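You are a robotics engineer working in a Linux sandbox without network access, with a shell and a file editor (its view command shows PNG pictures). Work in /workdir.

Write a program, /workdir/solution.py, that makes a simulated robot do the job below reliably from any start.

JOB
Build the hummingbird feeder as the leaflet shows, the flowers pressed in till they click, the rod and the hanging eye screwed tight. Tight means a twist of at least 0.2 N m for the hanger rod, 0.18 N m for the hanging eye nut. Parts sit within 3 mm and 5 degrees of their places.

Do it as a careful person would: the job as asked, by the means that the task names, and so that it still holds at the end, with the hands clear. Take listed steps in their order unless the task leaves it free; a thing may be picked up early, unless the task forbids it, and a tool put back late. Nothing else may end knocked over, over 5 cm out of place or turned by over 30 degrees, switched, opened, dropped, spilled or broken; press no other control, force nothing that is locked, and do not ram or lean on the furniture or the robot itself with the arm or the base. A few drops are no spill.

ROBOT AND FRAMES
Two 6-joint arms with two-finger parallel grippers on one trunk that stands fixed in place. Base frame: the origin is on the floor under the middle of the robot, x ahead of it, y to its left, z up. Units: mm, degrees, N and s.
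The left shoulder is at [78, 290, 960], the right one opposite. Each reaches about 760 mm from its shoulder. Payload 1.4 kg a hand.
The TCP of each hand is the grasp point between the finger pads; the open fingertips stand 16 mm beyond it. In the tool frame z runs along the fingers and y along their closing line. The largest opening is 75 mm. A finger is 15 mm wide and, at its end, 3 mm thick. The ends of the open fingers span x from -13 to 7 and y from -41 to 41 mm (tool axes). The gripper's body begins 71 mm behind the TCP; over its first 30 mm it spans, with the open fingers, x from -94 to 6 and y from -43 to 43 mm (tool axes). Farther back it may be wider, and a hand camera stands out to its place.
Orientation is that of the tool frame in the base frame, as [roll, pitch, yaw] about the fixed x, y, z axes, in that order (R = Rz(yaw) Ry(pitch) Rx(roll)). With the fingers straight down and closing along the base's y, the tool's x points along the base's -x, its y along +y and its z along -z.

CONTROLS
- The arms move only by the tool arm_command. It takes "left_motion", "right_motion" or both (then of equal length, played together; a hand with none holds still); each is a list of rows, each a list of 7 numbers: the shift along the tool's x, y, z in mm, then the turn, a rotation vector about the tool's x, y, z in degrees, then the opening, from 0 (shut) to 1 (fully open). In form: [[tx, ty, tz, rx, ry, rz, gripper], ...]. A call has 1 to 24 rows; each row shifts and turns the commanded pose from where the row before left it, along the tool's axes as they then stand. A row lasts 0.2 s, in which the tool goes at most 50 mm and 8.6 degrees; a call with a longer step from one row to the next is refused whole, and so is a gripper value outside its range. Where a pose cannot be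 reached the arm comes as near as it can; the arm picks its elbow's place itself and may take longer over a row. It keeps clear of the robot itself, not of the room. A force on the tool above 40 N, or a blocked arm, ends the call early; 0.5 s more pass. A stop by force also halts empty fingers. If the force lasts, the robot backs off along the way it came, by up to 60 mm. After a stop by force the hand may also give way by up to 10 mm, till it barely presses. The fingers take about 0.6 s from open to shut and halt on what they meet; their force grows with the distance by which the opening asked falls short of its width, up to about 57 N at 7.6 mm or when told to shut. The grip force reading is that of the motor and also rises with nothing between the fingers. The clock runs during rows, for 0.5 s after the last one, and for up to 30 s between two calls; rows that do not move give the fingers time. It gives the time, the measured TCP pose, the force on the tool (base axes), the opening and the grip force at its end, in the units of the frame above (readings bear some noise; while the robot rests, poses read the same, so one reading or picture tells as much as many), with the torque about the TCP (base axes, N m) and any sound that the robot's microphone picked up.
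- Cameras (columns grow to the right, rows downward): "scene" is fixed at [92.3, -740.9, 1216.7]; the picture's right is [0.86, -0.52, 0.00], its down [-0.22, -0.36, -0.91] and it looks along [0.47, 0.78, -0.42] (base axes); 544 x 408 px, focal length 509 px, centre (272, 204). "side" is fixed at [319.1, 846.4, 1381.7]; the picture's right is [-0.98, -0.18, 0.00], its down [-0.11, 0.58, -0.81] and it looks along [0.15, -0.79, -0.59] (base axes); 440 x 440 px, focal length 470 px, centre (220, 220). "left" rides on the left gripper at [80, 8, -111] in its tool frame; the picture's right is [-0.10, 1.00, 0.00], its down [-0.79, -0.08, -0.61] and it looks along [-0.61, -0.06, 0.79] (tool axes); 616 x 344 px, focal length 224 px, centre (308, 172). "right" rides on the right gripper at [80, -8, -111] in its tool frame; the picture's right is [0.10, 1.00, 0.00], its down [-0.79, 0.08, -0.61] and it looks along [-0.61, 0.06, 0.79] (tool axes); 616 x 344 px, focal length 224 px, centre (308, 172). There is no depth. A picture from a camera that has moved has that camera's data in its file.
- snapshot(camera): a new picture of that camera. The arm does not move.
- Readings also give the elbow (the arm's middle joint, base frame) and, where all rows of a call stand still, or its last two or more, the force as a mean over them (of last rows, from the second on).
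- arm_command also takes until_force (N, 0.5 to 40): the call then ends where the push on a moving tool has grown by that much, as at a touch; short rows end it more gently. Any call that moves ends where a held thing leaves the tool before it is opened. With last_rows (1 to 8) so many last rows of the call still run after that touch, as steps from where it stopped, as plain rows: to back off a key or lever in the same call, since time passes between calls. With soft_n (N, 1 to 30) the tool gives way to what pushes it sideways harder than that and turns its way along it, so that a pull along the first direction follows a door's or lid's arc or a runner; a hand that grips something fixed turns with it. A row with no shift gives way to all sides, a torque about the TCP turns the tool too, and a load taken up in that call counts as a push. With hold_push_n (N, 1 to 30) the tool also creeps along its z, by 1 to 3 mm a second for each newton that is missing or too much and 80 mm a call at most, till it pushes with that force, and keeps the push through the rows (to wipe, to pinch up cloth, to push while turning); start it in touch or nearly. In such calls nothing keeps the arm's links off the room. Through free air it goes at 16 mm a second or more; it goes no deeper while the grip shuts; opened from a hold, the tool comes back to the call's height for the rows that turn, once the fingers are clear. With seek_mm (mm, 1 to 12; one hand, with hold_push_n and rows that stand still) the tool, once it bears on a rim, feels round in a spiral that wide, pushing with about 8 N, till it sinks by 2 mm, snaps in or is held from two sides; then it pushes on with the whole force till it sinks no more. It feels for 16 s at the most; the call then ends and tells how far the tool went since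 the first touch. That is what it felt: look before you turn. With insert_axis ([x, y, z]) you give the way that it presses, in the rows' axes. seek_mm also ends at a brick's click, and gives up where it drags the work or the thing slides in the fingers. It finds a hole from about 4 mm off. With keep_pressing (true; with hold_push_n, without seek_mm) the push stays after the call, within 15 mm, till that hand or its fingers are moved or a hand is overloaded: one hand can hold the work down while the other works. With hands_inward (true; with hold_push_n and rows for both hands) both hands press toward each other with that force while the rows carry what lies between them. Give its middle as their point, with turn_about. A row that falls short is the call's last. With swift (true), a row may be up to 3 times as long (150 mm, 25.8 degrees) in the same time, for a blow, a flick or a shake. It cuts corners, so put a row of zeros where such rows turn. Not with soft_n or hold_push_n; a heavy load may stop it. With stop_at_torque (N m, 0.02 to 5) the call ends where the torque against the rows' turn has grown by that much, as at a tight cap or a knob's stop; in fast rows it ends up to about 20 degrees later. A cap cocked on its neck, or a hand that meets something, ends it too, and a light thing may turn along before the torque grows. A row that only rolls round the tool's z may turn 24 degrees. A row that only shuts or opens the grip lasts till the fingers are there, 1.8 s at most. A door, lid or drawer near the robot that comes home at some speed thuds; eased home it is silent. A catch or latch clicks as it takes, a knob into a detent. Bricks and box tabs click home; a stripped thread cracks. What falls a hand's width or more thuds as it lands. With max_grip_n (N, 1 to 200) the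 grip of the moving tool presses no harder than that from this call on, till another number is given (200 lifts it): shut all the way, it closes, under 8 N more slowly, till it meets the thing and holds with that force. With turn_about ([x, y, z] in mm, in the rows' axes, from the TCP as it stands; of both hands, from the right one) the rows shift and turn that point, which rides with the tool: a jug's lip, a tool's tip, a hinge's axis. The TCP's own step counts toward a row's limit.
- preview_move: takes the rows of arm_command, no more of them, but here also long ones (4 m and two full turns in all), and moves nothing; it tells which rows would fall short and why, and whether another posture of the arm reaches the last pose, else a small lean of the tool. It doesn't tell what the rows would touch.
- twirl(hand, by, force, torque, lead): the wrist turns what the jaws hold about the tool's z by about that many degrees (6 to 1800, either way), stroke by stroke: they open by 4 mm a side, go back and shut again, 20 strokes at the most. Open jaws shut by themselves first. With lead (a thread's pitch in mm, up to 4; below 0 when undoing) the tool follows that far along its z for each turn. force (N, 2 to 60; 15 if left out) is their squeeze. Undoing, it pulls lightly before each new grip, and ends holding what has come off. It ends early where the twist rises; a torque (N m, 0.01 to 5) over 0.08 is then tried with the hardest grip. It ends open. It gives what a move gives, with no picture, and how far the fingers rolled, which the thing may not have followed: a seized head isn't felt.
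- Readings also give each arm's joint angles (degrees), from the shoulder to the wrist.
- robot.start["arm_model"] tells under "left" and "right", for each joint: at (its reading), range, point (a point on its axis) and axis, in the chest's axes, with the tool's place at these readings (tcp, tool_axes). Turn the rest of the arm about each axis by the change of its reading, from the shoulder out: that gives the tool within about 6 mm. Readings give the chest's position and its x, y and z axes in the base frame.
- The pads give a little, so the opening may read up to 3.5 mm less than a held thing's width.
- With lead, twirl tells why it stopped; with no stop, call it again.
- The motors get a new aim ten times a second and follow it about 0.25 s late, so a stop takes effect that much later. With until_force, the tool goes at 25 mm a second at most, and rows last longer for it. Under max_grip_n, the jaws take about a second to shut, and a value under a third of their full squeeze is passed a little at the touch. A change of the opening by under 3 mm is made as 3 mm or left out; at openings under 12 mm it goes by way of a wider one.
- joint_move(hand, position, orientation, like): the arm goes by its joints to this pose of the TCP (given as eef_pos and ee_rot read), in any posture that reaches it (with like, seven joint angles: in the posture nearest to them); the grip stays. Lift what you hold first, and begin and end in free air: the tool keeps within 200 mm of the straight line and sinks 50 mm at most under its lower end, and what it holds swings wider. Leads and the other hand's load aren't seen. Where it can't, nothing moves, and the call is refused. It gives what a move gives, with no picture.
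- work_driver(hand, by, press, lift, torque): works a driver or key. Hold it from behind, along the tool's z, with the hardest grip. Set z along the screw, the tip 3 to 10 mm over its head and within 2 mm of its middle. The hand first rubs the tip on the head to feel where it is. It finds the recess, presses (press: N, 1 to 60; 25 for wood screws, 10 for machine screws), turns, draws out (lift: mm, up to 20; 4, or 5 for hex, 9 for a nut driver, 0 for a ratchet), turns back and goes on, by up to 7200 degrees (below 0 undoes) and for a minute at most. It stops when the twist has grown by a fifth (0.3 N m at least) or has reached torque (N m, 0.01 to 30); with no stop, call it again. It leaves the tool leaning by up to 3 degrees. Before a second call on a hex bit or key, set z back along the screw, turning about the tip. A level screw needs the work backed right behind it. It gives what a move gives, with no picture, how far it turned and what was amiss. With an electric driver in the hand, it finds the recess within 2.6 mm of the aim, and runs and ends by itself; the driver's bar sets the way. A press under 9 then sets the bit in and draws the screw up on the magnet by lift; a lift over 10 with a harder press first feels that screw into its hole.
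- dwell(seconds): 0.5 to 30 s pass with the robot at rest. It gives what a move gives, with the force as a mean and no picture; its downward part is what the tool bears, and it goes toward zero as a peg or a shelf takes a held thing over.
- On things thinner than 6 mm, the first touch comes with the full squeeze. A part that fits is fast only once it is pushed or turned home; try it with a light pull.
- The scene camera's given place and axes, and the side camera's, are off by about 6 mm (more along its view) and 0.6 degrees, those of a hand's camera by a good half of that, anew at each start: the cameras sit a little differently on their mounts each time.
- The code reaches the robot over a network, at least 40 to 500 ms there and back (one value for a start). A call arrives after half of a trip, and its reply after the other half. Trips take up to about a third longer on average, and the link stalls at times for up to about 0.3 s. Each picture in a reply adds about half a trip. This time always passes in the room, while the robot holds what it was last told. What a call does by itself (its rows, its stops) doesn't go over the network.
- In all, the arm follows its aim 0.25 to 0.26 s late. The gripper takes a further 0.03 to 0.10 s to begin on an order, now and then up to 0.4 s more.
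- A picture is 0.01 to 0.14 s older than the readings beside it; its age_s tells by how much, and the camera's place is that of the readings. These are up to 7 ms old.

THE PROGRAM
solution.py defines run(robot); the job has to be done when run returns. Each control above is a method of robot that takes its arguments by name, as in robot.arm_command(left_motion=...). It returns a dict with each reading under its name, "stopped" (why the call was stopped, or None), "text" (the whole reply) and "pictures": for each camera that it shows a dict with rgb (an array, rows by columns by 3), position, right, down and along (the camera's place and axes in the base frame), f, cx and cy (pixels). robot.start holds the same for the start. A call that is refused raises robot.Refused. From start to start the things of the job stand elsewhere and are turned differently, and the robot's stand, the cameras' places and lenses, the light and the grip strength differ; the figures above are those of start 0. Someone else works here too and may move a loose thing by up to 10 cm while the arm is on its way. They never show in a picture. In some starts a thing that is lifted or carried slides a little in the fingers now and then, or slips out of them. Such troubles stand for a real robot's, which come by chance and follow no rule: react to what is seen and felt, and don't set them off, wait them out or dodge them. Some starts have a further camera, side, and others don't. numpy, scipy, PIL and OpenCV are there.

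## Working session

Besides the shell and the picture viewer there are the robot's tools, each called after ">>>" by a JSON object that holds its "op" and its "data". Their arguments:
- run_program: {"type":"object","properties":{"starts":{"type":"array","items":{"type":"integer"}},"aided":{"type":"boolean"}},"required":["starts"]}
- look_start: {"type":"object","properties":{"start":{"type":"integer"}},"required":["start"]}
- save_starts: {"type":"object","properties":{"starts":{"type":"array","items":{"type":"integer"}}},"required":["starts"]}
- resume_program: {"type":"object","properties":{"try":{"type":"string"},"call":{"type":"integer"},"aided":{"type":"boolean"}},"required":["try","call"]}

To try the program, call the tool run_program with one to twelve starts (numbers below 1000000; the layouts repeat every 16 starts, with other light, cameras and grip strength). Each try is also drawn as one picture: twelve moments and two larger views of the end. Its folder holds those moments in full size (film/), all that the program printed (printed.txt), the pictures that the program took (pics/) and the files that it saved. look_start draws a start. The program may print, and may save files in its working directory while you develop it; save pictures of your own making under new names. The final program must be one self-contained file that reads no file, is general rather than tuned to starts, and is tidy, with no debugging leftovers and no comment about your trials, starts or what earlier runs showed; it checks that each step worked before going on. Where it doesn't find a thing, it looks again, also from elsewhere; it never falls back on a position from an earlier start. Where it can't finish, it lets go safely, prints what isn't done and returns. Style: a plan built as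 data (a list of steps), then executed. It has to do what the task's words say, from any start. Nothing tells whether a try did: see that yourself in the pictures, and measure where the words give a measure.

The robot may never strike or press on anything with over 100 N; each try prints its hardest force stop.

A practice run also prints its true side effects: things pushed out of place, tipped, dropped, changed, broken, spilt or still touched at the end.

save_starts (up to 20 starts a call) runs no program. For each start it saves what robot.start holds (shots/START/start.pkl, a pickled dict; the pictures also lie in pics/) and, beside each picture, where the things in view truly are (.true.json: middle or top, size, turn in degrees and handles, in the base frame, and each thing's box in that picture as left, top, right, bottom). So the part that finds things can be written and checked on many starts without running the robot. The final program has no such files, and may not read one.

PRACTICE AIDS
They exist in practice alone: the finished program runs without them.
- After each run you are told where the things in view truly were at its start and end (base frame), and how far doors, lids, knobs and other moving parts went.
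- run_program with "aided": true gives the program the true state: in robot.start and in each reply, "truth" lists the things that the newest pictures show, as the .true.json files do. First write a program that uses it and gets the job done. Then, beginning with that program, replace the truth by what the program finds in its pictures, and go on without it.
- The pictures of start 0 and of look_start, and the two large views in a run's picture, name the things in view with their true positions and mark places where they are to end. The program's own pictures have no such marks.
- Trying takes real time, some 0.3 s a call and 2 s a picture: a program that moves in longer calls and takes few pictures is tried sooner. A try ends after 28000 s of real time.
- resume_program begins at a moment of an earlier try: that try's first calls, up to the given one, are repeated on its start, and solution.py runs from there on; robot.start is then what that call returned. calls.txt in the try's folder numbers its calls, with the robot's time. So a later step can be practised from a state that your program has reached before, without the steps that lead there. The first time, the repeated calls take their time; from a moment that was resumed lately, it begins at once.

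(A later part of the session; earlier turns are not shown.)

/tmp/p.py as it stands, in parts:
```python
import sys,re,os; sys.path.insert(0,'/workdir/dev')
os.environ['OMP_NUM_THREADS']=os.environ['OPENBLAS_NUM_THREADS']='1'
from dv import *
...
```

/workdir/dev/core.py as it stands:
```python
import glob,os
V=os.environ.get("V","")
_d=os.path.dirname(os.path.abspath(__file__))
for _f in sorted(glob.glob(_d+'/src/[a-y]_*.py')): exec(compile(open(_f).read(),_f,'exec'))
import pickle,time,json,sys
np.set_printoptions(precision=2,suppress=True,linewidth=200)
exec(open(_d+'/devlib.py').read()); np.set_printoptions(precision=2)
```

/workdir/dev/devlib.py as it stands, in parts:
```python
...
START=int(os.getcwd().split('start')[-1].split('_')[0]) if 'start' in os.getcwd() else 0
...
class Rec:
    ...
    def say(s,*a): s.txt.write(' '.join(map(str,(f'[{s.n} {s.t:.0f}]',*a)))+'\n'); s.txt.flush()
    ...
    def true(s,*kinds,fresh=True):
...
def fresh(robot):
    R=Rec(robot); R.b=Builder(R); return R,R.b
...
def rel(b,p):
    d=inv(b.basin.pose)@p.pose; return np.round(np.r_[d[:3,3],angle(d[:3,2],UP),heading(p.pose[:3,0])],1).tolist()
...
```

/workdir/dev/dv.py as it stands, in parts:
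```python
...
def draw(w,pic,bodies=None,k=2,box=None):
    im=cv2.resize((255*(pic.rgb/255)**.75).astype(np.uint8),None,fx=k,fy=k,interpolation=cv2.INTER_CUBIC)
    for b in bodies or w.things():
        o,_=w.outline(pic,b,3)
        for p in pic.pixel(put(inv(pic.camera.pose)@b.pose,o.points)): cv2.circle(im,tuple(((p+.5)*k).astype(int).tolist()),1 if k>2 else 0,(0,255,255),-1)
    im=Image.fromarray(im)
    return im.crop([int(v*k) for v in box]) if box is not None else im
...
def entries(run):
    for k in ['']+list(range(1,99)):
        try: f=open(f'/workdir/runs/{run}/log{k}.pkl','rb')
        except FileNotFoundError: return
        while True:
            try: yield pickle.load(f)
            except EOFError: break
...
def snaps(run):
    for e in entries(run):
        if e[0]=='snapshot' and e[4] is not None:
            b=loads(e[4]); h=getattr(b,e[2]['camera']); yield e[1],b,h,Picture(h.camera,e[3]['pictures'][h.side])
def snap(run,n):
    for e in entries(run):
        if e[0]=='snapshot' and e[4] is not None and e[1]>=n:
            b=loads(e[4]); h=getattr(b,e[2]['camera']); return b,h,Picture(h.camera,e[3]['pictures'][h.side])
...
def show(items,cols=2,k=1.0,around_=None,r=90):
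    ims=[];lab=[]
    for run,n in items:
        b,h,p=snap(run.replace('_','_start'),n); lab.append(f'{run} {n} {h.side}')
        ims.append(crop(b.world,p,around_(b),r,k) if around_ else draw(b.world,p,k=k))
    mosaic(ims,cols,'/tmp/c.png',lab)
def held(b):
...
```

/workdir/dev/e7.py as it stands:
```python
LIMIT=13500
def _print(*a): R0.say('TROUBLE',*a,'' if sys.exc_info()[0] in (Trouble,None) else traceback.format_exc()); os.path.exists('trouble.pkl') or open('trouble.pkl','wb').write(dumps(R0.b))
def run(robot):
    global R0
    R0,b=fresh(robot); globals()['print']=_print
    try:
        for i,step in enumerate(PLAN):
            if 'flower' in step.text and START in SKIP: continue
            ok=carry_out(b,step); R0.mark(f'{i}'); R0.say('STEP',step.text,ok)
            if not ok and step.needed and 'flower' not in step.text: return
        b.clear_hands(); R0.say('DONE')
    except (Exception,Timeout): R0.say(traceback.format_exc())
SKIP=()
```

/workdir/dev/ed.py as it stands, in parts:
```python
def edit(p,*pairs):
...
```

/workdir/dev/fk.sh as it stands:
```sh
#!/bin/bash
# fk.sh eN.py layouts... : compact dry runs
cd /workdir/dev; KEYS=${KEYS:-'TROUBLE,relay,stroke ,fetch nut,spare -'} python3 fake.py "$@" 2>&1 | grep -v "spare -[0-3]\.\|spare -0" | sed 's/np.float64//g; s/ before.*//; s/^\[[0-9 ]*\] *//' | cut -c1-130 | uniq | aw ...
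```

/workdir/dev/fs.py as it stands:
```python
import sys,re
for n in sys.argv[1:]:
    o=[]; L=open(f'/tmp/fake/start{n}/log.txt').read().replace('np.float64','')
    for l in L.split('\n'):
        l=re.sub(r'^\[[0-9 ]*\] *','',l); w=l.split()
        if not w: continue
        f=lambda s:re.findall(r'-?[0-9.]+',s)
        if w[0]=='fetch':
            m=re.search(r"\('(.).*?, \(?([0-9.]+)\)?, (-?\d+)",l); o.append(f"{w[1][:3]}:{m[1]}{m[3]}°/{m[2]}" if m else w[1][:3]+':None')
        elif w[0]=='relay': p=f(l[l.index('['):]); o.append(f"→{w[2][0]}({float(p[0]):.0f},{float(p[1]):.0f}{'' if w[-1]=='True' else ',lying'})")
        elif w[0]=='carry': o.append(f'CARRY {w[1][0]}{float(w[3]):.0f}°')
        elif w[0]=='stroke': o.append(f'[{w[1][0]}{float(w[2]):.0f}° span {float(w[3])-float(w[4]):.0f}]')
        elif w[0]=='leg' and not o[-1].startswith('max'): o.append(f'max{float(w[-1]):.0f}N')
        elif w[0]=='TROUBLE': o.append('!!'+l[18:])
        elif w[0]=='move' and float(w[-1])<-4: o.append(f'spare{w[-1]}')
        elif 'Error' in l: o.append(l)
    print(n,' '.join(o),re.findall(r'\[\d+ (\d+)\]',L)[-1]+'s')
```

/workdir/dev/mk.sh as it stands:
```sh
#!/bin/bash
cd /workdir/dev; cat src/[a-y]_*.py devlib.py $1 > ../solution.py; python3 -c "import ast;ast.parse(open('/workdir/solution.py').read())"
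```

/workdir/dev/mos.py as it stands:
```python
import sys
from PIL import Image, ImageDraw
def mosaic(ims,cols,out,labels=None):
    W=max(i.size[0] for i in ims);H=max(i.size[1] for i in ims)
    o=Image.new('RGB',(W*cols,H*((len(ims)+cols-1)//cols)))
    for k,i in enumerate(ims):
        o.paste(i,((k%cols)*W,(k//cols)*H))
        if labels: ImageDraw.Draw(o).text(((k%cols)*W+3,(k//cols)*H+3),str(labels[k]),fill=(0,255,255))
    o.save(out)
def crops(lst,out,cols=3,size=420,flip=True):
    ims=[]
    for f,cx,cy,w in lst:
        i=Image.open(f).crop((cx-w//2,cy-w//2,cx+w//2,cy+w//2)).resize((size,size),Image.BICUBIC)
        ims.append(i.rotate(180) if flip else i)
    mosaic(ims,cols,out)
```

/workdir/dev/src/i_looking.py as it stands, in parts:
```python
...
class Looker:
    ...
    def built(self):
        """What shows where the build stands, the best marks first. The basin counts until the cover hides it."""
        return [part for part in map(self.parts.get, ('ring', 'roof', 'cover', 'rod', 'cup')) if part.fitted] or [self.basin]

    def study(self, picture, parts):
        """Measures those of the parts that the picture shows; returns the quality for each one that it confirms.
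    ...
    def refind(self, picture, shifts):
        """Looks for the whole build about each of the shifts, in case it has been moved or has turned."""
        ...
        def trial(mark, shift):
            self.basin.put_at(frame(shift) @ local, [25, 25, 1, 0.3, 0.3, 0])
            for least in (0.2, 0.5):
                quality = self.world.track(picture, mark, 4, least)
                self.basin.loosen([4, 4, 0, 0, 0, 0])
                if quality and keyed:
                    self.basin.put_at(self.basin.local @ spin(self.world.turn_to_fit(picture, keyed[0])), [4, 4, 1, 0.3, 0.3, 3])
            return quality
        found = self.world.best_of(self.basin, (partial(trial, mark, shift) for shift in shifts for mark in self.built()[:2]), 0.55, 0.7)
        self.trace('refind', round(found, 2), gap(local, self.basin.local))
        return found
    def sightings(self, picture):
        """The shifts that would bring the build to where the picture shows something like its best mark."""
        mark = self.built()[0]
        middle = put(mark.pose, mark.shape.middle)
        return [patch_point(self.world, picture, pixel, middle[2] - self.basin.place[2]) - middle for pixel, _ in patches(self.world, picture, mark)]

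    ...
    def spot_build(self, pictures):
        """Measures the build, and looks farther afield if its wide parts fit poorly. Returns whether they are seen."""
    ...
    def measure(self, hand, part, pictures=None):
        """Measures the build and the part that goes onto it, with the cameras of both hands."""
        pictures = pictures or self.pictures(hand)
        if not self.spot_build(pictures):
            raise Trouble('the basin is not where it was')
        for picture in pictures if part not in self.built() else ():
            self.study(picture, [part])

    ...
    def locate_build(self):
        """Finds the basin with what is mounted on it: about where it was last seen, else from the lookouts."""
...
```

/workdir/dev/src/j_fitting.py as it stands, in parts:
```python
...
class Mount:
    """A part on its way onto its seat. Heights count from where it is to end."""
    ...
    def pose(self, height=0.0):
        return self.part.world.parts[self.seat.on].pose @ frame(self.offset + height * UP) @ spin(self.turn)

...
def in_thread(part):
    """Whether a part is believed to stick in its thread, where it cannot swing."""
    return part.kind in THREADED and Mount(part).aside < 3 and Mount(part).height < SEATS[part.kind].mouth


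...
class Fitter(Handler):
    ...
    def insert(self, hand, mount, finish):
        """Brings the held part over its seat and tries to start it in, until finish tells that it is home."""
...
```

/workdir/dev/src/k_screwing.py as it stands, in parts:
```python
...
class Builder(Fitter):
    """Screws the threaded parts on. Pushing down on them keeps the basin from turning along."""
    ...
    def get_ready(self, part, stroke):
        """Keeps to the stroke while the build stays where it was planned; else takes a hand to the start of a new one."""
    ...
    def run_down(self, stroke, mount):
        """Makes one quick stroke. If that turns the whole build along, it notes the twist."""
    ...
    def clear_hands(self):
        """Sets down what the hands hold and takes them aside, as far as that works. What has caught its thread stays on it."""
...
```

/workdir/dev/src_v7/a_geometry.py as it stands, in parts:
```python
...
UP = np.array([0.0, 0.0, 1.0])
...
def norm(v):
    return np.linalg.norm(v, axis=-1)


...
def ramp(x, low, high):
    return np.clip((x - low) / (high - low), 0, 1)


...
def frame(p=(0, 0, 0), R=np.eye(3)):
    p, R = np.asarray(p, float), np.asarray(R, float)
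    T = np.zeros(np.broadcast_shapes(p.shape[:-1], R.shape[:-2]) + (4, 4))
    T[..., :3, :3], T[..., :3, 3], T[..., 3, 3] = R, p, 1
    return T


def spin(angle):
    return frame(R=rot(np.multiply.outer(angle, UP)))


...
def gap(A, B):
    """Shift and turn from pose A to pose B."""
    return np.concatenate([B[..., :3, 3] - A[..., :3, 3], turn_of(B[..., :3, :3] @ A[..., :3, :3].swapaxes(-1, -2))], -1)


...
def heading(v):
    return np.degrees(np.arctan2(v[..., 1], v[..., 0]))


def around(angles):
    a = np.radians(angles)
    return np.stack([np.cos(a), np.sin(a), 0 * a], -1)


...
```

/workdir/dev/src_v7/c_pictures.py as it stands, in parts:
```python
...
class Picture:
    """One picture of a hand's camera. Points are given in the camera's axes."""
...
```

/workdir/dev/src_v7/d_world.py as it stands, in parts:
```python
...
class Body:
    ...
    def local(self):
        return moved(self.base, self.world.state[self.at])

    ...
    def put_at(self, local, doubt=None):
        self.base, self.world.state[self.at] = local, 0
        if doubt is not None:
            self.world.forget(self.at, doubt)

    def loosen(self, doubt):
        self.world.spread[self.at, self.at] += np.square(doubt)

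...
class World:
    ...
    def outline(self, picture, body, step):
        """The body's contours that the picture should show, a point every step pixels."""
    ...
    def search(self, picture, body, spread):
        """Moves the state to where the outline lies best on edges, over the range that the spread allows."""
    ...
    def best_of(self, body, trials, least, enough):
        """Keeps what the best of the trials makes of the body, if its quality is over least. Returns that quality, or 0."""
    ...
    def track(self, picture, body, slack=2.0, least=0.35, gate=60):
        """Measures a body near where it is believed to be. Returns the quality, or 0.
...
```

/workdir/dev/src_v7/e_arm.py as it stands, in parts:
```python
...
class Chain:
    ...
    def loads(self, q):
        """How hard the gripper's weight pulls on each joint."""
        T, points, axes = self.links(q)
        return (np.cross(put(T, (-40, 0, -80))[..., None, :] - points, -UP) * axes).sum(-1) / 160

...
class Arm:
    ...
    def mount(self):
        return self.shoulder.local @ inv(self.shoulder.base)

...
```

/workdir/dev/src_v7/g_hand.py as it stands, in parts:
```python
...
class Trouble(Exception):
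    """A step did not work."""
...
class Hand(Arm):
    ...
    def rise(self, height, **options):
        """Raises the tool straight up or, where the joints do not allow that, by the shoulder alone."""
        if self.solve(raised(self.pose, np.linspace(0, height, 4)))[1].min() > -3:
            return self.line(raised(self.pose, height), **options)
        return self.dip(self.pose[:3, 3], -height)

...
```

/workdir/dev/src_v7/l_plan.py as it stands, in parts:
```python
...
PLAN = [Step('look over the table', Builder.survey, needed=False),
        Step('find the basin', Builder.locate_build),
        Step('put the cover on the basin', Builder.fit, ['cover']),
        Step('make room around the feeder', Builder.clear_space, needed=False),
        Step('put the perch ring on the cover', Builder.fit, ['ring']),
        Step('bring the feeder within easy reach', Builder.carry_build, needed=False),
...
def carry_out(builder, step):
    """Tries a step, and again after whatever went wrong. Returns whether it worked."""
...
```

```bash
cd /workdir/dev; python3 /tmp/p.py 2>&1 | grep -E '316|204|Err|Trace' | cut -c1-200; cat > /tmp/s.py <<'E'
import sys,re,os; sys.path.insert(0,'/workdir/dev')
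os.environ['OMP_NUM_THREADS']=os.environ['OPENBLAS_NUM_THREADS']='1'
from dv import *
import time
from multiprocessing import Pool
def one(run):
    out=[]; last=-99; rng=np.random.default_rng(1)
    for n,b,h,p in snaps(run):
        if b.basin in b.built() or h.held or n-last<45: continue
        mark=b.built()[0]; d=norm(mark.place-p.camera.place)
        if d<260 or b.world.outline(p,mark,8)[1]<0.45: continue
        if not b.study(p,b.built()): continue
        last=n; true=b.basin.pose; t=time.time()
        b.basin.put_at(frame(220*around(rng.uniform(0,360))+10*UP)@b.basin.local@spin(rng.uniform(-180,180)))
        S=b.sightings(p); q=b.refind(p,[np.zeros(3)]+S)
        if q: b.spot_build([p])
        g=gap(true,b.basin.pose); out.append(f"{n}:{mark.kind[:2]}{len(b.built())} d{d:.0f} s{len(S)} q{q:.2f} e{norm(g[:3]):.0f}/{(heading(b.basin.pose[:3,0])-heading(true[:3,0])+45)%90-45:.0f}")
    return run[-3:],out
for o in Pool(2).map(one,sorted(os.path.basename(r) for r in glob.glob('/workdir/runs/022_*')),1): print(o[0],' | '.join(o[1]))
E
time python3 /tmp/s.py
```

```text
1_start204 rod rise 11.6 h 8.5 [0.7, 0.84] | 105.0 before 7.91 after 8.55 rose 12.16 True
1_start204 nut rise -0.1 h 23.3 [0.7, 0.68] | 90.0 before 10.64 after 23.27 rose 12.63 False
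1_start204 nut rise -0.5 h 23.4 [0.73, 0.83] | 90.0 before 9.97 after 23.29 rose 12.74 False
1_start204 nut rise -0.2 h 22.4 [0.73, 0.69] | 97.5 before 9.97 after 22.34 rose 11.98 False
1_start204 nut rise 0.5 h 23.2 [0.71, 0.58] | 97.5 before 10.15 after 23.59 rose 13.53 False
1_start204 nut rise 0.1 h 19.9 [0.73, 0.65] | 97.5 before 9.91 after 19.83 rose 9.9 False
1_start204 nut rise -0.1 h 27.0 [0.79, 0.8] | 97.5 before 9.73 after 26.88 rose 16.98 False
1_start204 nut rise 4.9 h 7.9 [0.66, 0.56] | 105.0 before 6.69 after 7.96 rose 5.28 True
2_start316 rod rise 9.7 h 12.7 [('regain', 'rod', np.float64(0.63)), 0.63, 0.57] | 105.0 before 7.95 after 12.75 rose 9.93 False
304 47:co1 d359 s1 q0.99 e1/-0 | 98:ri2 d281 s1 q0.93 e1/-0 | 145:ri2 d293 s1 q0.73 e0/1 | 192:ri2 d322 s1 q0.74 e0/0 | 238:ri2 d297 s1 q0.70 e1/1 | 284:ri2 d322 s1 q0.74 e1/1 | 329:ri3 d319 s1 q0.68 e1/-0 | 381:ri3 d319 s1 q0.71 e2/-0 | 476:ri5 d328 s1 q0.83 e1/-0 | 525:ri5 d380 s1 q0.77 e1/-1 | 575:ri5 d373 s2 q0.88 e0/-0
305 55:co1 d321 s1 q0.79 e1/1 | 115:ri2 d310 s1 q0.78 e1/-0 | 160:ri2 d336 s1 q0.75 e0/0 | 207:ri2 d296 s1 q0.74 e2/-0 | 252:ri2 d321 s1 q0.00 e220/10 | 302:ri3 d319 s1 q0.00 e220/14 | 347:ri3 d317 s1 q0.62 e1/1 | 405:ri4 d285 s0 q0.00 e220/-17 | 452:ri5 d333 s0 q0.00 e220/-35 | 499:ri5 d377 s1 q0.74 e0/-0 | 544:ri5 d376 s1 q0.73 e0/-0
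306 65:co1 d361 s1 q0.90 e2/-1 | 110:ri2 d315 s1 q0.78 e2/-1 | 157:ri2 d316 s1 q0.79 e1/-0 | 202:ri2 d333 s1 q0.57 e25/-8 | 247:ri2 d293 s1 q0.82 e2/1 | 306:ri2 d320 s1 q0.71 e0/0 | 355:ri3 d320 s1 q0.00 e220/14 | 406:ri3 d318 s1 q0.58 e3/41 | 452:ri4 d284 s0 q0.00 e220/-35 | 509:ri5 d332 s1 q0.88 e1/26 | 554:ri5 d377 s1 q0.79 e1/0 | 600:ri5 d377 s1 q0.78 e1/0
307 41:co1 d383 s1 q0.94 e1/0 | 96:ri2 d282 s1 q0.93 e0/-0 | 143:ri2 d307 s1 q0.75 e1/0 | 188:ri2 d318 s1 q0.90 e257/-27 | 235:ri2 d332 s1 q0.64 e1/-1 | 282:ri2 d320 s1 q0.76 e1/0 | 333:ri3 d316 s1 q0.67 e0/0 | 392:ri3 d331 s0 q0.00 e220/-17 | 440:ri4 d283 s0 q0.00 e220/-35 | 489:ri5 d323 s0 q0.00 e220/4 | 535:ri5 d380 s0 q0.00 e220/11 | 584:ri5 d382 s0 q0.00 e220/-7
308 63:co1 d324 s1 q0.78 e2/-1 | 108:ri2 d292 s1 q0.87 e3/-0 | 165:ri2 d335 s2 q0.00 e220/-28 | 234:ri2 d322 s1 q0.72 e2/0 | 298:ri2 d321 s1 q0.69 e2/-0 | 344:ri3 d382 s1 q0.67 e1/-0 | 396:ri3 d382 s1 q0.68 e1/-0 | 467:ri4 d285 s0 q0.00 e220/-17 | 514:ri5 d336 s1 q0.78 e0/0 | 559:ri5 d321 s0 q0.00 e220/4 | 608:ri5 d378 s1 q0.77 e1/0 | 658:ri5 d377 s1 q0.71 e1/-0
312 44:co1 d341 s1 q0.90 e1/0 | 91:ri2 d318 s1 q0.84 e1/-1 | 150:ri2 d391 s1 q0.82 e1/0 | 204:ri2 d295 s1 q0.82 e2/0 | 249:ri2 d323 s1 q0.77 e1/-0 | 297:ri3 d381 s1 q0.78 e0/-0 | 346:ri3 d378 s1 q0.74 e1/-1 | 393:ri3 d324 s1 q0.83 e29/36 | 439:ri3 d329 s1 q0.88 e24/37 | 484:ri3 d327 s1 q0.86 e26/36 | 534:ri3 d333 s2 q0.83 e2/0 | 586:ri5 d390 s1 q0.80 e1/-0 | 632:ri5 d318 s1 q0.98 e3/-3 | 681:ri5 d441 s1 q0.81 e1/-1 | 726:ri5 d435 s1 q0.77 e0/-0
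313 41:co1 d356 s1 q0.95 e3/0 | 97:ri2 d283 s1 q0.93 e2/-0 | 146:ri2 d295 s1 q0.82 e1/0 | 191:ri2 d329 s1 q0.72 e1/-1 | 239:ri2 d295 s1 q0.76 e2/-1 | 295:ri2 d318 s1 q0.70 e1/1 | 342:ri3 d310 s1 q0.70 e1/-0 | 388:ri3 d312 s1 q0.65 e1/-13 | 433:ri3 d329 s1 q0.87 e1/0 | 478:ri4 d321 s1 q0.81 e2/0 | 525:ri5 d380 s1 q0.89 e1/-0 | 573:ri5 d382 s1 q0.88 e1/-0 | 623:ri5 d385 s2 q0.98 e2/-0
314 69:co1 d319 s1 q0.67 e1/-1 | 148:ri2 d317 s1 q0.61 e2/1 | 194:ri2 d317 s1 q0.65 e1/-0 | 241:ri2 d325 s1 q0.81 e1/-1 | 303:ri2 d502 s1 q0.58 e1/0 | 348:ri2 d320 s1 q0.69 e1/1 | 399:ri3 d328 s1 q0.65 e2/-4 | 448:ri3 d381 s1 q0.62 e2/-1 | 494:ri3 d330 s0 q0.00 e220/-35 | 565:ri5 d322 s0 q0.00 e220/4 | 612:ri5 d436 s1 q0.71 e1/0 | 660:ri5 d435 s1 q0.95 e1/-0
316 62:co1 d287 s1 q0.94 e1/-1 | 107:co1 d322 s0 q0.00 e220/-18 | 153:ri2 d278 s1 q0.92 e0/-0 | 269:ri2 d392 s1 q0.74 e1/0 | 328:ri2 d322 s1 q0.71 e1/-0
317 41:co1 d401 s1 q0.94 e2/-0 | 86:ri2 d280 s1 q0.88 e1/-0 | 133:ri2 d303 s1 q0.68 e1/-0 | 178:ri2 d277 s1 q0.64 e1/-0 | 225:ri2 d298 s1 q0.68 e1/0 | 279:ri2 d322 s1 q0.72 e0/-1 | 327:ri3 d320 s1 q0.61 e1/0 | 378:ri3 d319 s1 q0.00 e220/-17 | 427:ri4 d284 s0 q0.00 e220/-35 | 477:ri5 d333 s1 q0.75 e1/1 | 523:ri5 d383 s1 q0.72 e1/0 | 573:ri5 d384 s2 q0.71 e2/-1
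324 56:co1 d323 s1 q0.78 e2/-2 | 103:ri2 d260 s1 q0.58 e1/-0 | 152:ri2 d290 s1 q0.65 e1/0 | 215:ri2 d265 s1 q0.00 e220/-33 | 262:ri2 d321 s1 q0.63 e0/-0 | 313:ri3 d322 s1 q0.55 e0/0 | 371:ri3 d332 s0 q0.00 e220/14 | 431:ri4 d284 s0 q0.00 e220/-17 | 481:ri5 d330 s0 q0.00 e220/-35 | 529:ri5 d379 s1 q0.98 e1/-0 | 577:ri5 d376 s1 q0.71 e0/-0
328 58:co1 d343 s1 q0.97 e2/-1 | 104:co1 d323 s1 q0.88 e2/-1 | 151:ri2 d263 s1 q0.69 e0/2 | 204:ri2 d335 s1 q0.77 e1/0 | 249:ri2 d295 s1 q0.76 e0/-0 | 300:ri2 d321 s1 q0.71 e0/0 | 348:ri3 d319 s1 q0.67 e1/0 | 399:ri3 d319 s1 q0.60 e12/-23 | 449:ri3 d334 s1 q0.84 e1/-33 | 495:ri5 d546 s0 q0.62 e244/-11 | 542:ri5 d336 s1 q0.91 e1/-32 | 593:ri5 d442 s1 q0.85 e1/0 | 641:ri5 d439 s1 q0.86 e1/0 | 689:ri5 d434 s1 q0.86 e5/3
real	1m8.098s
user	1m57.154s
sys	0m1.405s
```

```bash
cd /workdir/dev; cat > /tmp/r.py <<'E'
import sys; sys.path.insert(0,'/workdir/dev')
from dv import *
E=[e for e in entries('022_start316') if e[1] in (343,344)]
b=loads(E[0][4]); part=b.left.held
P=[Picture(getattr(b,x[2]['camera']).camera,x[3]['pictures'][x[2]['camera']]) for x in E]
m=Mount(part); print(m.aside,m.height,m.tilt); b.spot_build(P); print(m.aside,m.height,m.tilt,in_thread(part))
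for p in P: print(b.world.track(p,part,1.5),m.aside,m.height,m.tilt)
ims=[];lab=[]
rng=np.random.default_rng(1)
for k in range(4): u=rng.uniform(0,360),rng.uniform(-180,180)
b,h,p=snap('022_start307',188); b.study(p,b.built()); ims.append(draw(b.world,p,k=1.5)); lab.append('307 true')
b.basin.put_at(frame(220*around(u[0])+10*UP)@b.basin.local@spin(u[1])); print(b.refind(p,[np.zeros(3)]+b.sightings(p))); ims.append(draw(b.world,p,k=1.5)); lab.append('307 refound'); print([(k.kind,v) for k,v in b.study(p,b.built()).items()])
mosaic(ims,1,'/tmp/c.png',lab)
E
rm -f /tmp/c.png; python3 /tmp/r.py
```

```text
5.883228684204821 18.22511365688922 1.6290985195861643
1.8961519441800931 8.559029859849716 1.5185348142010944 True
0.40021020588984724 3.9765069432616977 9.504695979202324 2.51470316618227
0.791349754421633 4.491111305439146 8.12707522023436 2.0901859278685473
0.896551724137931
[]
```

View /tmp/c.png

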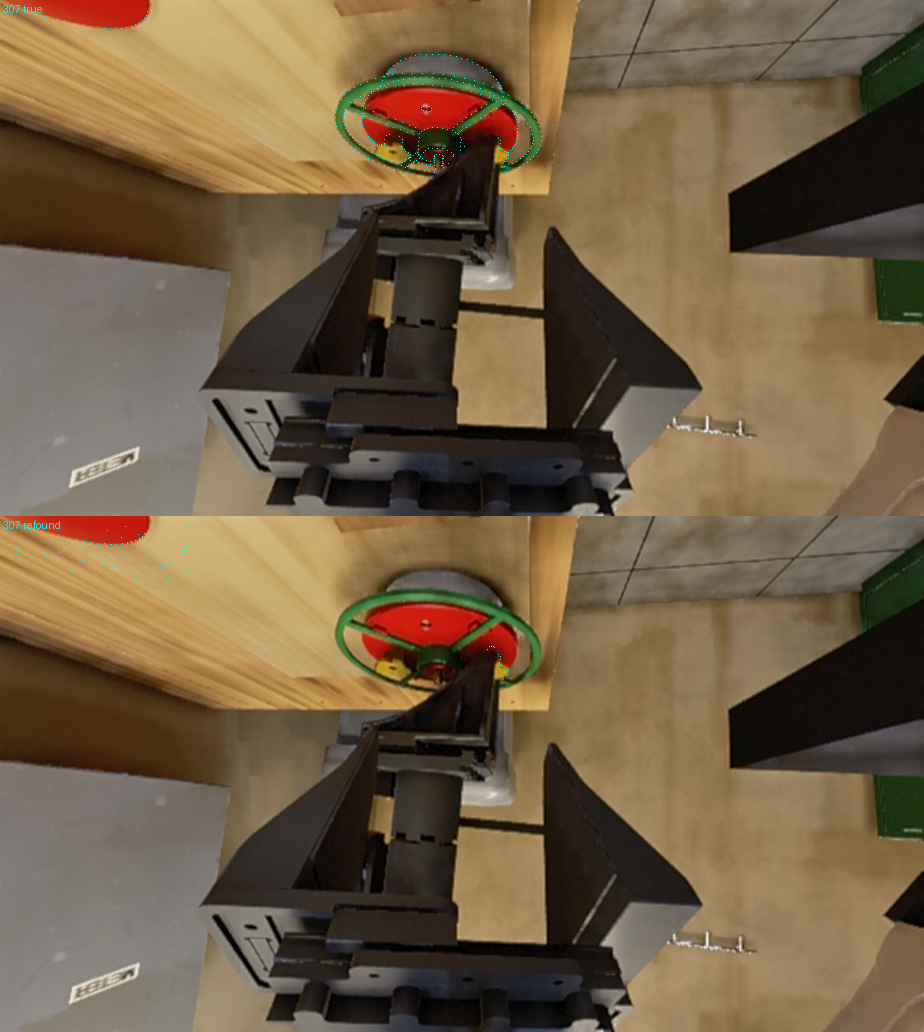

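```bash
cd /workdir/dev; cat > /tmp/e.py <<'E'
import sys; sys.path.insert(0,'/workdir/dev')
from ed import edit
edit('i_looking.py',
("""            return quality
        found = self.world.best_of(self.basin, (partial(trial, mark, shift) for shift in shifts for mark in self.built()[:2]), 0.55, 0.7)
""","""            return quality * ramp(self.world.outline(picture, mark, 8)[1], 0.1, 0.25)
        found = self.world.best_of(self.basin, (partial(trial, mark, shift) for mark in self.built()[:2] for shift in shifts), 0.55, 0.7)
"""))
edit('j_fitting.py',("Mount(part).aside < 3 and Mount(part).height","Mount(part).aside < 10 and Mount(part).height"))
E
python3 /tmp/e.py;  python3 /tmp/p.py 2>&1 | grep -E '316|Err|Trace' | cut -c1-200; python3 /tmp/s.py | tr '|' '\n' | grep -v ' e[0-5]/-\?[0-4] *$' | tr '\n' '|'
cat > /tmp/u.py <<'E'
import sys,re,os; sys.path.insert(0,'/workdir/dev')
os.environ['OMP_NUM_THREADS']=os.environ['OPENBLAS_NUM_THREADS']='1'
from dv import *
from multiprocessing import Pool
def one(run):
    out=[]; last=-99; rng=np.random.default_rng(1); prev=None
    for n,b,h,p in snaps(run):
        if prev and prev[0]==n-1 and b.basin not in b.built() and n-last>40:
            P=[Picture(getattr(b,prev[1]).camera,prev[2]),p]; last=n
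            if b.spot_build(P):
                true=b.basin.pose
                b.basin.put_at(frame(rng.uniform(20,100)*around(rng.uniform(0,360)))@b.basin.local@spin(rng.uniform(-40,40)))
                ok=b.spot_build(P); g=gap(true,b.basin.pose); out.append(f"{n}:{len(b.built())} {ok} e{norm(g[:3]):.0f}/{(heading(b.basin.pose[:3,0])-heading(true[:3,0])+45)%90-45:.0f}")
        prev=(n,h.side,dict(rgb=p.rgb,f=p.f,cx=p.centre[0]+.5,cy=p.centre[1]+.5))
    return run[-3:],out
for o in Pool(2).map(one,sorted(os.path.basename(r) for r in glob.glob('/workdir/runs/022_*')),1): print(o[0],len(o[1]),' | '.join(x for x in o[1] if not re.search(r'True e[0-3]/-?[0-3]$',x)))
E
echo; time python3 /tmp/u.py
```

```text
2_start316 rod rise 9.7 h 8.1 [0.4, 0.79] | 105.0 before 7.95 after 12.75 rose 9.93 False
 252:ri2 d321 s1 q0.00 e220/10 | 302:ri3 d319 s1 q0.00 e220/14 | 405:ri4 d285 s0 q0.00 e220/-17 | 452:ri5 d333 s0 q0.00 e220/-35 | 202:ri2 d333 s1 q0.57 e25/-8 | 355:ri3 d320 s1 q0.00 e220/14 | 406:ri3 d318 s1 q0.58 e3/41 | 452:ri4 d284 s0 q0.00 e220/-35 | 509:ri5 d332 s1 q0.88 e1/26 | 392:ri3 d331 s0 q0.00 e220/-17 | 440:ri4 d283 s0 q0.00 e220/-35 | 489:ri5 d323 s0 q0.00 e220/4 | 535:ri5 d380 s0 q0.00 e220/11 | 584:ri5 d382 s0 q0.00 e220/-7| 165:ri2 d335 s2 q0.00 e220/-28 | 467:ri4 d285 s0 q0.00 e220/-17 | 559:ri5 d321 s0 q0.00 e220/4 | 393:ri3 d324 s1 q0.83 e29/36 | 439:ri3 d329 s1 q0.88 e24/37 | 484:ri3 d327 s1 q0.86 e26/36 | 388:ri3 d312 s1 q0.65 e1/-13 | 494:ri3 d330 s0 q0.00 e220/-35 | 565:ri5 d322 s0 q0.00 e220/4 | 107:co1 d322 s0 q0.00 e220/-18 | 378:ri3 d319 s1 q0.00 e220/-17 | 427:ri4 d284 s0 q0.00 e220/-35 | 215:ri2 d265 s1 q0.00 e220/-33 | 371:ri3 d332 s0 q0.00 e220/14 | 431:ri4 d284 s0 q0.00 e220/-17 | 481:ri5 d330 s0 q0.00 e220/-35 | 399:ri3 d319 s1 q0.60 e12/-23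 | 449:ri3 d334 s1 q0.84 e1/-33 | 495:ri5 d546 s0 q0.62 e244/-11 | 542:ri5 d336 s1 q0.91 e1/-32 |
304 12 601:5 True e1/-41
305 11 382:3 True e0/-32 | 449:5 True e0/-30
306 12 205:2 True e1/-32 | 435:3 True e0/26 | 509:5 True e1/27
307 12 440:4 True e4/0
308 12 
312 16 
313 13 388:3 True e1/-13
314 14 
316 6 
317 11 
324 13 
328 14 433:3 True e1/-33 | 476:4 True e1/-33 | 542:5 True e1/-32
real	2m37.321s
user	4m38.334s
sys	0m1.177s
```

```bash
cd /workdir/dev; cat fake.py | head -120; time KEYS='TROUBLE,Trace,Error' ./fk.sh e7.py 0 1 4 5 9 13; python3 fs.py 0 1 4 5 9 13
```

```text
from dv import *
import traceback,core
Looker.trace=Hand.trace=core._tr
class Fake:
    Refused=RuntimeError
    def __init__(s,n):
        s.start=pickle.load(open(f'/workdir/shots/{n}/start.pkl','rb')); s.k={h:Chain(s.start,h) for h in ('left','right')}; s.q={h:k.zero.copy() for h,k in s.k.items()}; s.T={h:k.tool for h,k in s.k.items()}; s.c=dict(s.q); s.t=0; s.w={h:75. for h in s.k}; s.b=None
    def reading(s):
        r=dict(time=s.t,stopped=None,text='',truth=[])
        for h,k in s.k.items():
            T=k.links(s.q[h])[0]; r.update({h+'_eef_pos':T[:3,3],h+'_ee_rot':Rotation.from_matrix(T[:3,:3]).as_euler('xyz',degrees=True),h+'_joint angles':np.insert(s.q[h],2,0),h+'_grip_width':s.w[h],h+'_contact_force':[0,0,0],h+'_ft_torque':[0,0,0],h+'_finger_force':0})
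        return r
    def arm_command(s,**kw):
        for h,k in s.k.items():
            for row in kw.get(h+'_motion',[]):
                assert norm(np.array(row[:3]))<(150 if kw.get('swift') else 50) and norm(np.array(row[3:6]))<(25.8 if kw.get('swift') else 8.6),row
                s.T[h]=s.T[h]@frame(row[:3],rot(row[3:6])); s.c[h]=k.solve(s.T[h],s.c[h])[0]; L=k.loads(s.q[h]); f=FRICTION[0]+FRICTION[1]*abs(L)
                s.q[h]=np.clip(s.q[h],s.c[h]-SAG*L-f,s.c[h]-SAG*L+f); s.t+=.2; s.w[h]=row[6]*75
        s.t+=.7; return s.reading()
    def snapshot(s,camera): s.t+=.3; return dict(text='',pictures={camera:s.start['pictures'][camera]})
def placed(n):
    F=Fake(n); b=Builder(F); th=truth(n); fl=[t for t in th if t['name']==NAME['flower']]
    for name,p in b.parts.items():
        ts=fl[int(name[-1])-1:][:1] if p.kind=='flower' else [t for t in th if t['name']==NAME[p.kind]]
        if not ts: continue
        t=ts[0]; R=rot(t['yaw']*UP)@rot((t['tilt'],0,0))
        for k,P in pickle.load(open('/workdir/dev/layouts.pkl','rb'))[n].items():
            if k.split()[0]==p.kind!='nut' and norm(put(P,p.shape.middle)-t['centre'])<12 and abs(angle(P[:3,2],UP)-t['tilt'])<10: R=P[:3,:3]
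        p.put_at(frame(t['centre']-R@p.shape.middle,R),[1]*6); p.known=True
    return F,b
def dry(n,path,show=False):
    """runs an experiment on the kinematic fake, without pictures"""
    import core,os
    F,b=placed(n); os.makedirs(f'/tmp/fake/start{n}',exist_ok=True); os.chdir(f'/tmp/fake/start{n}'); g=vars(core); g['START']=n; exec(open('/workdir/dev/'+path).read(),g)
    R=Rec(F); R.b=b; b.robot=R; t0=time.process_time()
    for h in b.hands: h.robot=R
    for p in b.parts.values(): p.sure=True
    K=type(b); K.study=lambda s,pic,parts:{p:.8 for p in parts if p.known}
    def ov(s,h,wanted=None):
        h.picture()
        for p in s.world.things(): p.sure=True
    K.overview=ov; World.track=lambda *a,**k:.8; World.turn_to_fit=lambda *a:0.; Rec.mark=lambda s,name:s.say('CHECKPOINT',name)
    sf=Hand.set_fingers
    def set_fingers(s,w,force=None):
        if w==0:
            d,w=min([(norm(put(p.pose,H[p.kind].height*UP)-s.pose[:3,3]),H[p.kind].width-1) for p in b.world.things() for H in (HOLDS,KNOBS) if p.kind in H])
        return sf(s,w,force)
    Hand.set_fingers=set_fingers; Hand.lead_for=lambda s,q,f,point=None:np.zeros(6)
    pr=Hand.press
    def press(s,point,force): pr(s,point,force); s.sounds+='snap'*int(force>20)
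    Hand.press=press; Hand.twist=property(lambda s:.4*any(p.fitted and p.kind in THREADED and Mount(p).height<.6 and norm(put(p.pose,KNOBS[p.kind].height*UP)-s.pose[:3,3])<15 for p in b.world.things()))
    def most(s):
        J=s.chain.jacobian(s.q)[1]; lag=J@(-J[2]/np.radians(1000)/STIFFNESS); return min(105/norm(lag[:3]),18/norm(lag[3:]))
    Hand.most_push=most
    st=K.start_thread
    def start_thread(s,h,m):
        pose=h.pose; st(s,h,m); h.line(raised(h.pose,pose[2,3]-h.pose[2,3])); return True
    K.start_thread=start_thread
    g['fresh']=lambda robot:(R,b); g['resume']=lambda robot,path:(R,b); g['run'](F)
    t=open('log.txt').read(); L=t.split('\n')
    return '\n'.join(l for l in L if show and '      .' not in l or any(k in l for k in KEYS))+('\n'+t[-500:] if 'Traceback' in t and 'gave up' not in t else '')+f'\n== {n} {F.t:.0f}s cpu {time.process_time()-t0:.0f}'
KEYS=os.environ.get('KEYS','TROUBLE,relay,stroke ').split(',')
def _d(n): return dry(int(n),sys.argv[1],n.startswith('0') and len(n)>1)
if __name__=='__main__':
    from multiprocessing import Pool
    with Pool(2,maxtasksperchild=1) as P:
        for o in P.imap(_d,sys.argv[2:]): sys.stdout.write(o+'\n')
; == 0 820s cpu 23; 
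; == 1 784s cpu 24; 
; == 4 832s cpu 28; 
; == 5 789s cpu 23; 
; == 9 884s cpu 24; 
; == 13 857s cpu 25; 
0 cov:l30°/1.7 rin:r38°/5.5 CARRY l30° flo:l0°/1.2 flo:l0°/1.2 flo:l0°/1.3 flo:l30°/7.9 →l(537,51) flo:l15°/2.5 rod:None →r(537,51) rod:l23°/0.8 [l8° span 225] max37N roo:l23°/1.6 cup:l15°/0.3 nut:None →r(537,51) nut:l15°/2.6 [l8° span 225] max38N 820s
1 cov:l0°/0.1 rin:l8°/3.1 flo:l0°/1.2 flo:l8°/1.3 flo:l23°/2.3 flo:l30°/7.1 →l(394,491) flo:l0°/1.2 rod:l38°/19.1 →l(394,491) rod:l8°/0.1 [l0° span 225] max38N roo:l30°/2.3 cup:l30°/3.2 nut:None →r(391,68) nut:l8°/2.3 [l0° span 225] max39N 784s
4 cov:l0°/0.1 rin:l15°/3.1 flo:l0°/1.2 flo:l0°/1.3 flo:l0°/1.6 flo:l30°/7.4 →l(431,437) flo:l8°/1.3 rod:r53°/63.7 →l(448,507) rod:l15°/0.3 [l8° span 225] max32N roo:l30°/3.3 cup:l38°/12.5 →l(424,458) cup:l15°/0.4 nut:None →r(424,-72) nut:l15°/2.4 [l8° span 165] max35N 832s
5 cov:l0°/0.1 →l(392,457) rin:l23°/4.6 flo:l0°/1.2 flo:l0°/1.2 flo:l0°/1.5 flo:l23°/2.6 rod:l38°/18.6 →l(392,457) rod:l8°/0.1 [l8° span 225] max39N roo:l23°/1.5 cup:l15°/1.0 nut:None →l(397,494) nut:l8°/2.0 [l8° span 225] max41N 789s
9 cov:l8°/0.1 rin:r30°/5.0 CARRY l8° flo:l0°/1.2 flo:l0°/1.2 flo:l8°/1.4 flo:l53°/67.0 →r(455,91) flo:l0°/1.3 rod:None →r(455,91) rod:l8°/0.1 [l0° span 225] max36N roo:l45°/15.2 →l(476,-176) roo:l38°/5.5 cup:l15°/0.3 nut:None →r(455,91) nut:l15°/2.3 [l8° span 218] max38N 884s
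13 cov:l8°/0.2 rin:r30°/4.9 CARRY l8° flo:l0°/1.2 flo:l23°/3.1 flo:l30°/8.2 →r(467,100) flo:l0°/1.3 flo:l38°/19.4 →l(467,100) flo:l0°/1.4 rod:None →r(467,100) rod:l8°/0.1 [l8° span 225] max40N roo:l30°/2.5 cup:l15°/0.3 nut:None →r(499,50) nut:l15°/2.3 [l8° span 225] max41N 857s
real	1m23.872s
user	2m25.581s
sys	0m1.807s
```

```bash
cd /workdir/dev; cat > e10.py <<'E'
LIMIT=4000
def _print(*a): R0.say('TROUBLE',*a,'' if sys.exc_info()[0] in (Trouble,None) else traceback.format_exc())
ONCE=set()
def once(k):
    if k in ONCE: return False
    ONCE.add(k); return True
_pull,_enter,_stands=Builder.pull,Builder.enter,Builder.stands_on_thread
def pull(s,hand,mount):
    if START%4==0 and once('a'): raise Trouble('TEST after the first turn')
    if START%4==2 and once('a'):
        hand.rise(15,speed=40,free=False); s.basin.loosen([2,2,4,1,1,4]); s.measure(hand,mount.part); raise Trouble('TEST while the build hangs')
    return _pull(s,hand,mount)
def enter(s,hand,mount):
    if START%4==1 and mount.part.kind=='rod' and once('a'): raise Trouble('TEST before the dip')
    return _enter(s,hand,mount)
def stands(s,mount):
    if START%4==3 and mount.part.parent is s.basin and once('a'): return False
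    return _stands(s,mount)
Builder.pull,Builder.enter,Builder.stands_on_thread=pull,enter,stands
def run(robot):
    global R0
    R0,b=fresh(robot); globals()['print']=_print
    try:
        for i,step in enumerate(PLAN[:11]):
            if 'flower' in step.text: continue
            ok=carry_out(b,step); R0.say('STEP',step.text,ok)
            if not ok and step.needed: return
        b.clear_hands(); p=b.basin.pose; R0.say('TRUE',rel(b,b.parts['rod']))
        if START%2:
            b.basin.put_at(frame((0,-230*np.sign(p[1,3]-100),0))@b.basin.local@spin(30)); b.locate_build(); R0.say('FOUND',gap(p,b.basin.pose))
        m=Mount(b.parts['rod']); st=b.get_ready(m.part,None); b.run_down(st,m); b.clear_hands(); R0.say('DONE')
    except (Exception,Timeout): R0.say(traceback.format_exc())
E
KEYS='TROUBLE,Trace,Error,pull,FOUND,DONE' ./fk.sh e10.py 0 1 2 3; ./mk.sh e10.py
```

```text
TROUBLE Could not start the hanger rod on its thread: TEST after the first turn. ; pull; DONE; == 0 294s cpu 7; 
TROUBLE Could not start the hanger rod on its thread: TEST; pull; FOUND [   0.   -230.      0.     -0.04   -0.     30.  ]; DONE; == 1 261s cpu 8; 
TROUBLE Could not start the hanger rod on its thread: TEST while the build hangs. ; pull; DONE; == 2 268s cpu 9; 
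pull; TROUBLE Could not start the hanger rod on its thread: the rod does not stay on its thread. ; FOUND [ 0.00000000e+00 -2.30000000e+02  0.00000000e+00  8.61442274e-01; DONE; == 3 242s cpu 7; 
```

>>> {"op": "run_program", "data": {"starts": [32,49,34,35], "aided": true}}

```text
start 32: the program ran to its end; ended at 358 s after 186 calls; force stops 0; side effects: none; picture: runs/023_start32/film.png
truly, at the start (base frame, mm): nectar basin middle [568.0, 35.0, 778.0], turned 52.0 degrees; feeder cover middle [452.0, 370.0, 758.0], turned -79.0 degrees; perch ring middle [481.0, -180.0, 752.0], turned -101.0 degrees; feeder rain roof middle [623.0, 322.0, 766.0], turned -89.0 degrees; ant moat cup middle [431.0, 82.0, 758.0], turned -99.0 degrees; hanger rod middle [523.0, -319.0, 813.0], turned -89.0 degrees; hanging eye nut middle [393.0, -324.0, 756.0], turned 82.0 degrees; flower port middle [397.0, 155.0, 756.0], turned 115.0 degrees; flower port middle [393.0, -7.0, 756.0], turned -157.0 degrees; flower port middle [358.0, 48.0, 747.0], turned -88.0 degrees; flower port middle [652.0, 209.0, 756.0], turned -156.0 degrees; feeder parts board middle [547.0, 71.0, 744.0], turned -89.0 degrees
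truly, at the end (base frame, mm): nectar basin middle [451.0, 366.0, 778.0], turned 97.0 degrees; feeder cover middle [451.0, 367.0, 787.0], turned -61.0 degrees; perch ring middle [450.0, 366.0, 791.0], turned -61.0 degrees; feeder rain roof middle [623.0, 322.0, 766.0], turned -89.0 degrees; ant moat cup middle [431.0, 82.0, 758.0], turned -99.0 degrees; hanger rod middle [451.0, 366.0, 877.0], turned 16.0 degrees; hanging eye nut middle [393.0, -324.0, 756.0], turned 82.0 degrees; flower port middle [397.0, 155.0, 756.0], turned 115.0 degrees; flower port middle [393.0, -7.0, 756.0], turned -157.0 degrees; flower port middle [358.0, 48.0, 747.0], turned -88.0 degrees; flower port middle [652.0, 209.0, 756.0], turned -156.0 degrees

start 49: the program ran to its end; ended at 363 s after 204 calls; force stops 0; side effects: none; picture: runs/023_start49/film.png
truly, at the start (base frame, mm): nectar basin middle [437.0, 224.0, 778.0], turned -90.0 degrees; feeder cover middle [409.0, 525.0, 758.0], turned -80.0 degrees; perch ring middle [412.0, 40.0, 752.0], turned 97.0 degrees; feeder rain roof middle [625.0, 478.0, 766.0], turned 94.0 degrees; ant moat cup middle [595.0, 78.0, 758.0], turned -19.0 degrees; hanger rod middle [465.0, -166.0, 813.0], turned -90.0 degrees; hanging eye nut middle [533.0, -198.0, 756.0], turned -107.0 degrees; flower port middle [600.0, 199.0, 756.0], turned 43.0 degrees; flower port middle [312.0, 304.0, 747.0], turned -179.0 degrees; flower port middle [552.0, 320.0, 756.0], turned 24.0 degrees; flower port middle [639.0, 263.0, 756.0], turned 163.0 degrees; feeder parts board middle [497.0, 224.0, 744.0], turned -90.0 degrees
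truly, at the end (base frame, mm): nectar basin middle [439.0, 223.0, 778.0], turned -101.0 degrees; feeder cover middle [439.0, 223.0, 787.0], turned -128.0 degrees; perch ring middle [439.0, 224.0, 791.0], turned 142.0 degrees; feeder rain roof middle [625.0, 478.0, 766.0], turned 94.0 degrees; ant moat cup middle [595.0, 78.0, 758.0], turned -19.0 degrees; hanger rod middle [439.0, 223.0, 877.0], turned -25.0 degrees; hanging eye nut middle [533.0, -198.0, 756.0], turned -107.0 degrees; flower port middle [600.0, 199.0, 756.0], turned 43.0 degrees; flower port middle [312.0, 304.0, 747.0], turned -179.0 degrees; flower port middle [552.0, 320.0, 756.0], turned 24.0 degrees; flower port middle [639.0, 263.0, 756.0], turned 163.0 degrees; feeder parts board middle [497.0, 224.0, 744.0], turned -90.0 degrees

start 34: the program ran to its end; ended at 261 s after 163 calls; force stops 0; side effects: none; picture: runs/023_start34/film.png
truly, at the start (base frame, mm): nectar basin middle [476.0, 197.0, 778.0], turned -156.0 degrees; feeder cover middle [450.0, 481.0, 758.0], turned -79.0 degrees; perch ring middle [559.0, -58.0, 752.0], turned -170.0 degrees; feeder rain roof middle [621.0, 432.0, 766.0], turned -89.0 degrees; ant moat cup middle [406.0, 5.0, 758.0], turned 55.0 degrees; hanger rod middle [517.0, -209.0, 813.0], turned -89.0 degrees; hanging eye nut middle [398.0, -214.0, 756.0], turned -170.0 degrees; flower port middle [354.0, 240.0, 747.0], turned -33.0 degrees; flower port middle [357.0, 145.0, 747.0], turned 89.0 degrees; flower port middle [646.0, 307.0, 756.0], turned -170.0 degrees; flower port middle [600.0, 190.0, 756.0], turned 50.0 degrees; feeder parts board middle [543.0, 182.0, 744.0], turned -89.0 degrees
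truly, at the end (base frame, mm): nectar basin middle [468.0, 200.0, 778.0], turned -166.0 degrees; feeder cover middle [468.0, 200.0, 787.0], turned -128.0 degrees; perch ring middle [468.0, 200.0, 791.0], turned 142.0 degrees; feeder rain roof middle [621.0, 432.0, 766.0], turned -89.0 degrees; ant moat cup middle [406.0, 5.0, 758.0], turned 55.0 degrees; hanger rod middle [468.0, 200.0, 877.0], turned -35.0 degrees; hanging eye nut middle [398.0, -214.0, 756.0], turned -170.0 degrees; flower port middle [354.0, 240.0, 747.0], turned -33.0 degrees; flower port middle [357.0, 145.0, 747.0], turned 89.0 degrees; flower port middle [646.0, 307.0, 756.0], turned -170.0 degrees; flower port middle [600.0, 190.0, 756.0], turned 50.0 degrees

start 35: the program ran to its end; ended at 334 s after 222 calls; force stops 0; side effects: none; picture: runs/023_start35/film.png
truly, at the start (base frame, mm): nectar basin middle [475.0, 63.0, 778.0], turned 177.0 degrees; feeder cover middle [448.0, 320.0, 758.0], turned -80.0 degrees; perch ring middle [468.0, -230.0, 752.0], turned -102.0 degrees; feeder rain roof middle [657.0, 137.0, 766.0], turned 72.0 degrees; ant moat cup middle [621.0, -136.0, 758.0], turned 76.0 degrees; hanger rod middle [508.0, -370.0, 813.0], turned -90.0 degrees; hanging eye nut middle [375.0, -401.0, 756.0], turned 124.0 degrees; flower port middle [355.0, 175.0, 743.0], turned -131.0 degrees; flower port middle [380.0, -62.0, 756.0], turned 59.0 degrees; flower port middle [468.0, 200.0, 756.0], turned -90.0 degrees; flower port middle [675.0, 1.0, 756.0], turned -12.0 degrees; feeder parts board middle [538.0, 20.0, 744.0], turned -90.0 degrees
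truly, at the end (base frame, mm): nectar basin middle [439.0, 323.0, 778.0], turned -158.0 degrees; feeder cover middle [439.0, 324.0, 787.0], turned -95.0 degrees; perch ring middle [439.0, 324.0, 791.0], turned -5.0 degrees; feeder rain roof middle [657.0, 137.0, 766.0], turned 72.0 degrees; ant moat cup middle [621.0, -136.0, 758.0], turned 76.0 degrees; hanger rod middle [439.0, 323.0, 877.0], turned 12.0 degrees; hanging eye nut middle [375.0, -401.0, 756.0], turned 124.0 degrees; flower port middle [355.0, 175.0, 743.0], turned -131.0 degrees; flower port middle [380.0, -62.0, 756.0], turned 59.0 degrees; flower port middle [468.0, 200.0, 756.0], turned -90.0 degrees; flower port middle [675.0, 1.0, 756.0], turned -12.0 degrees
```

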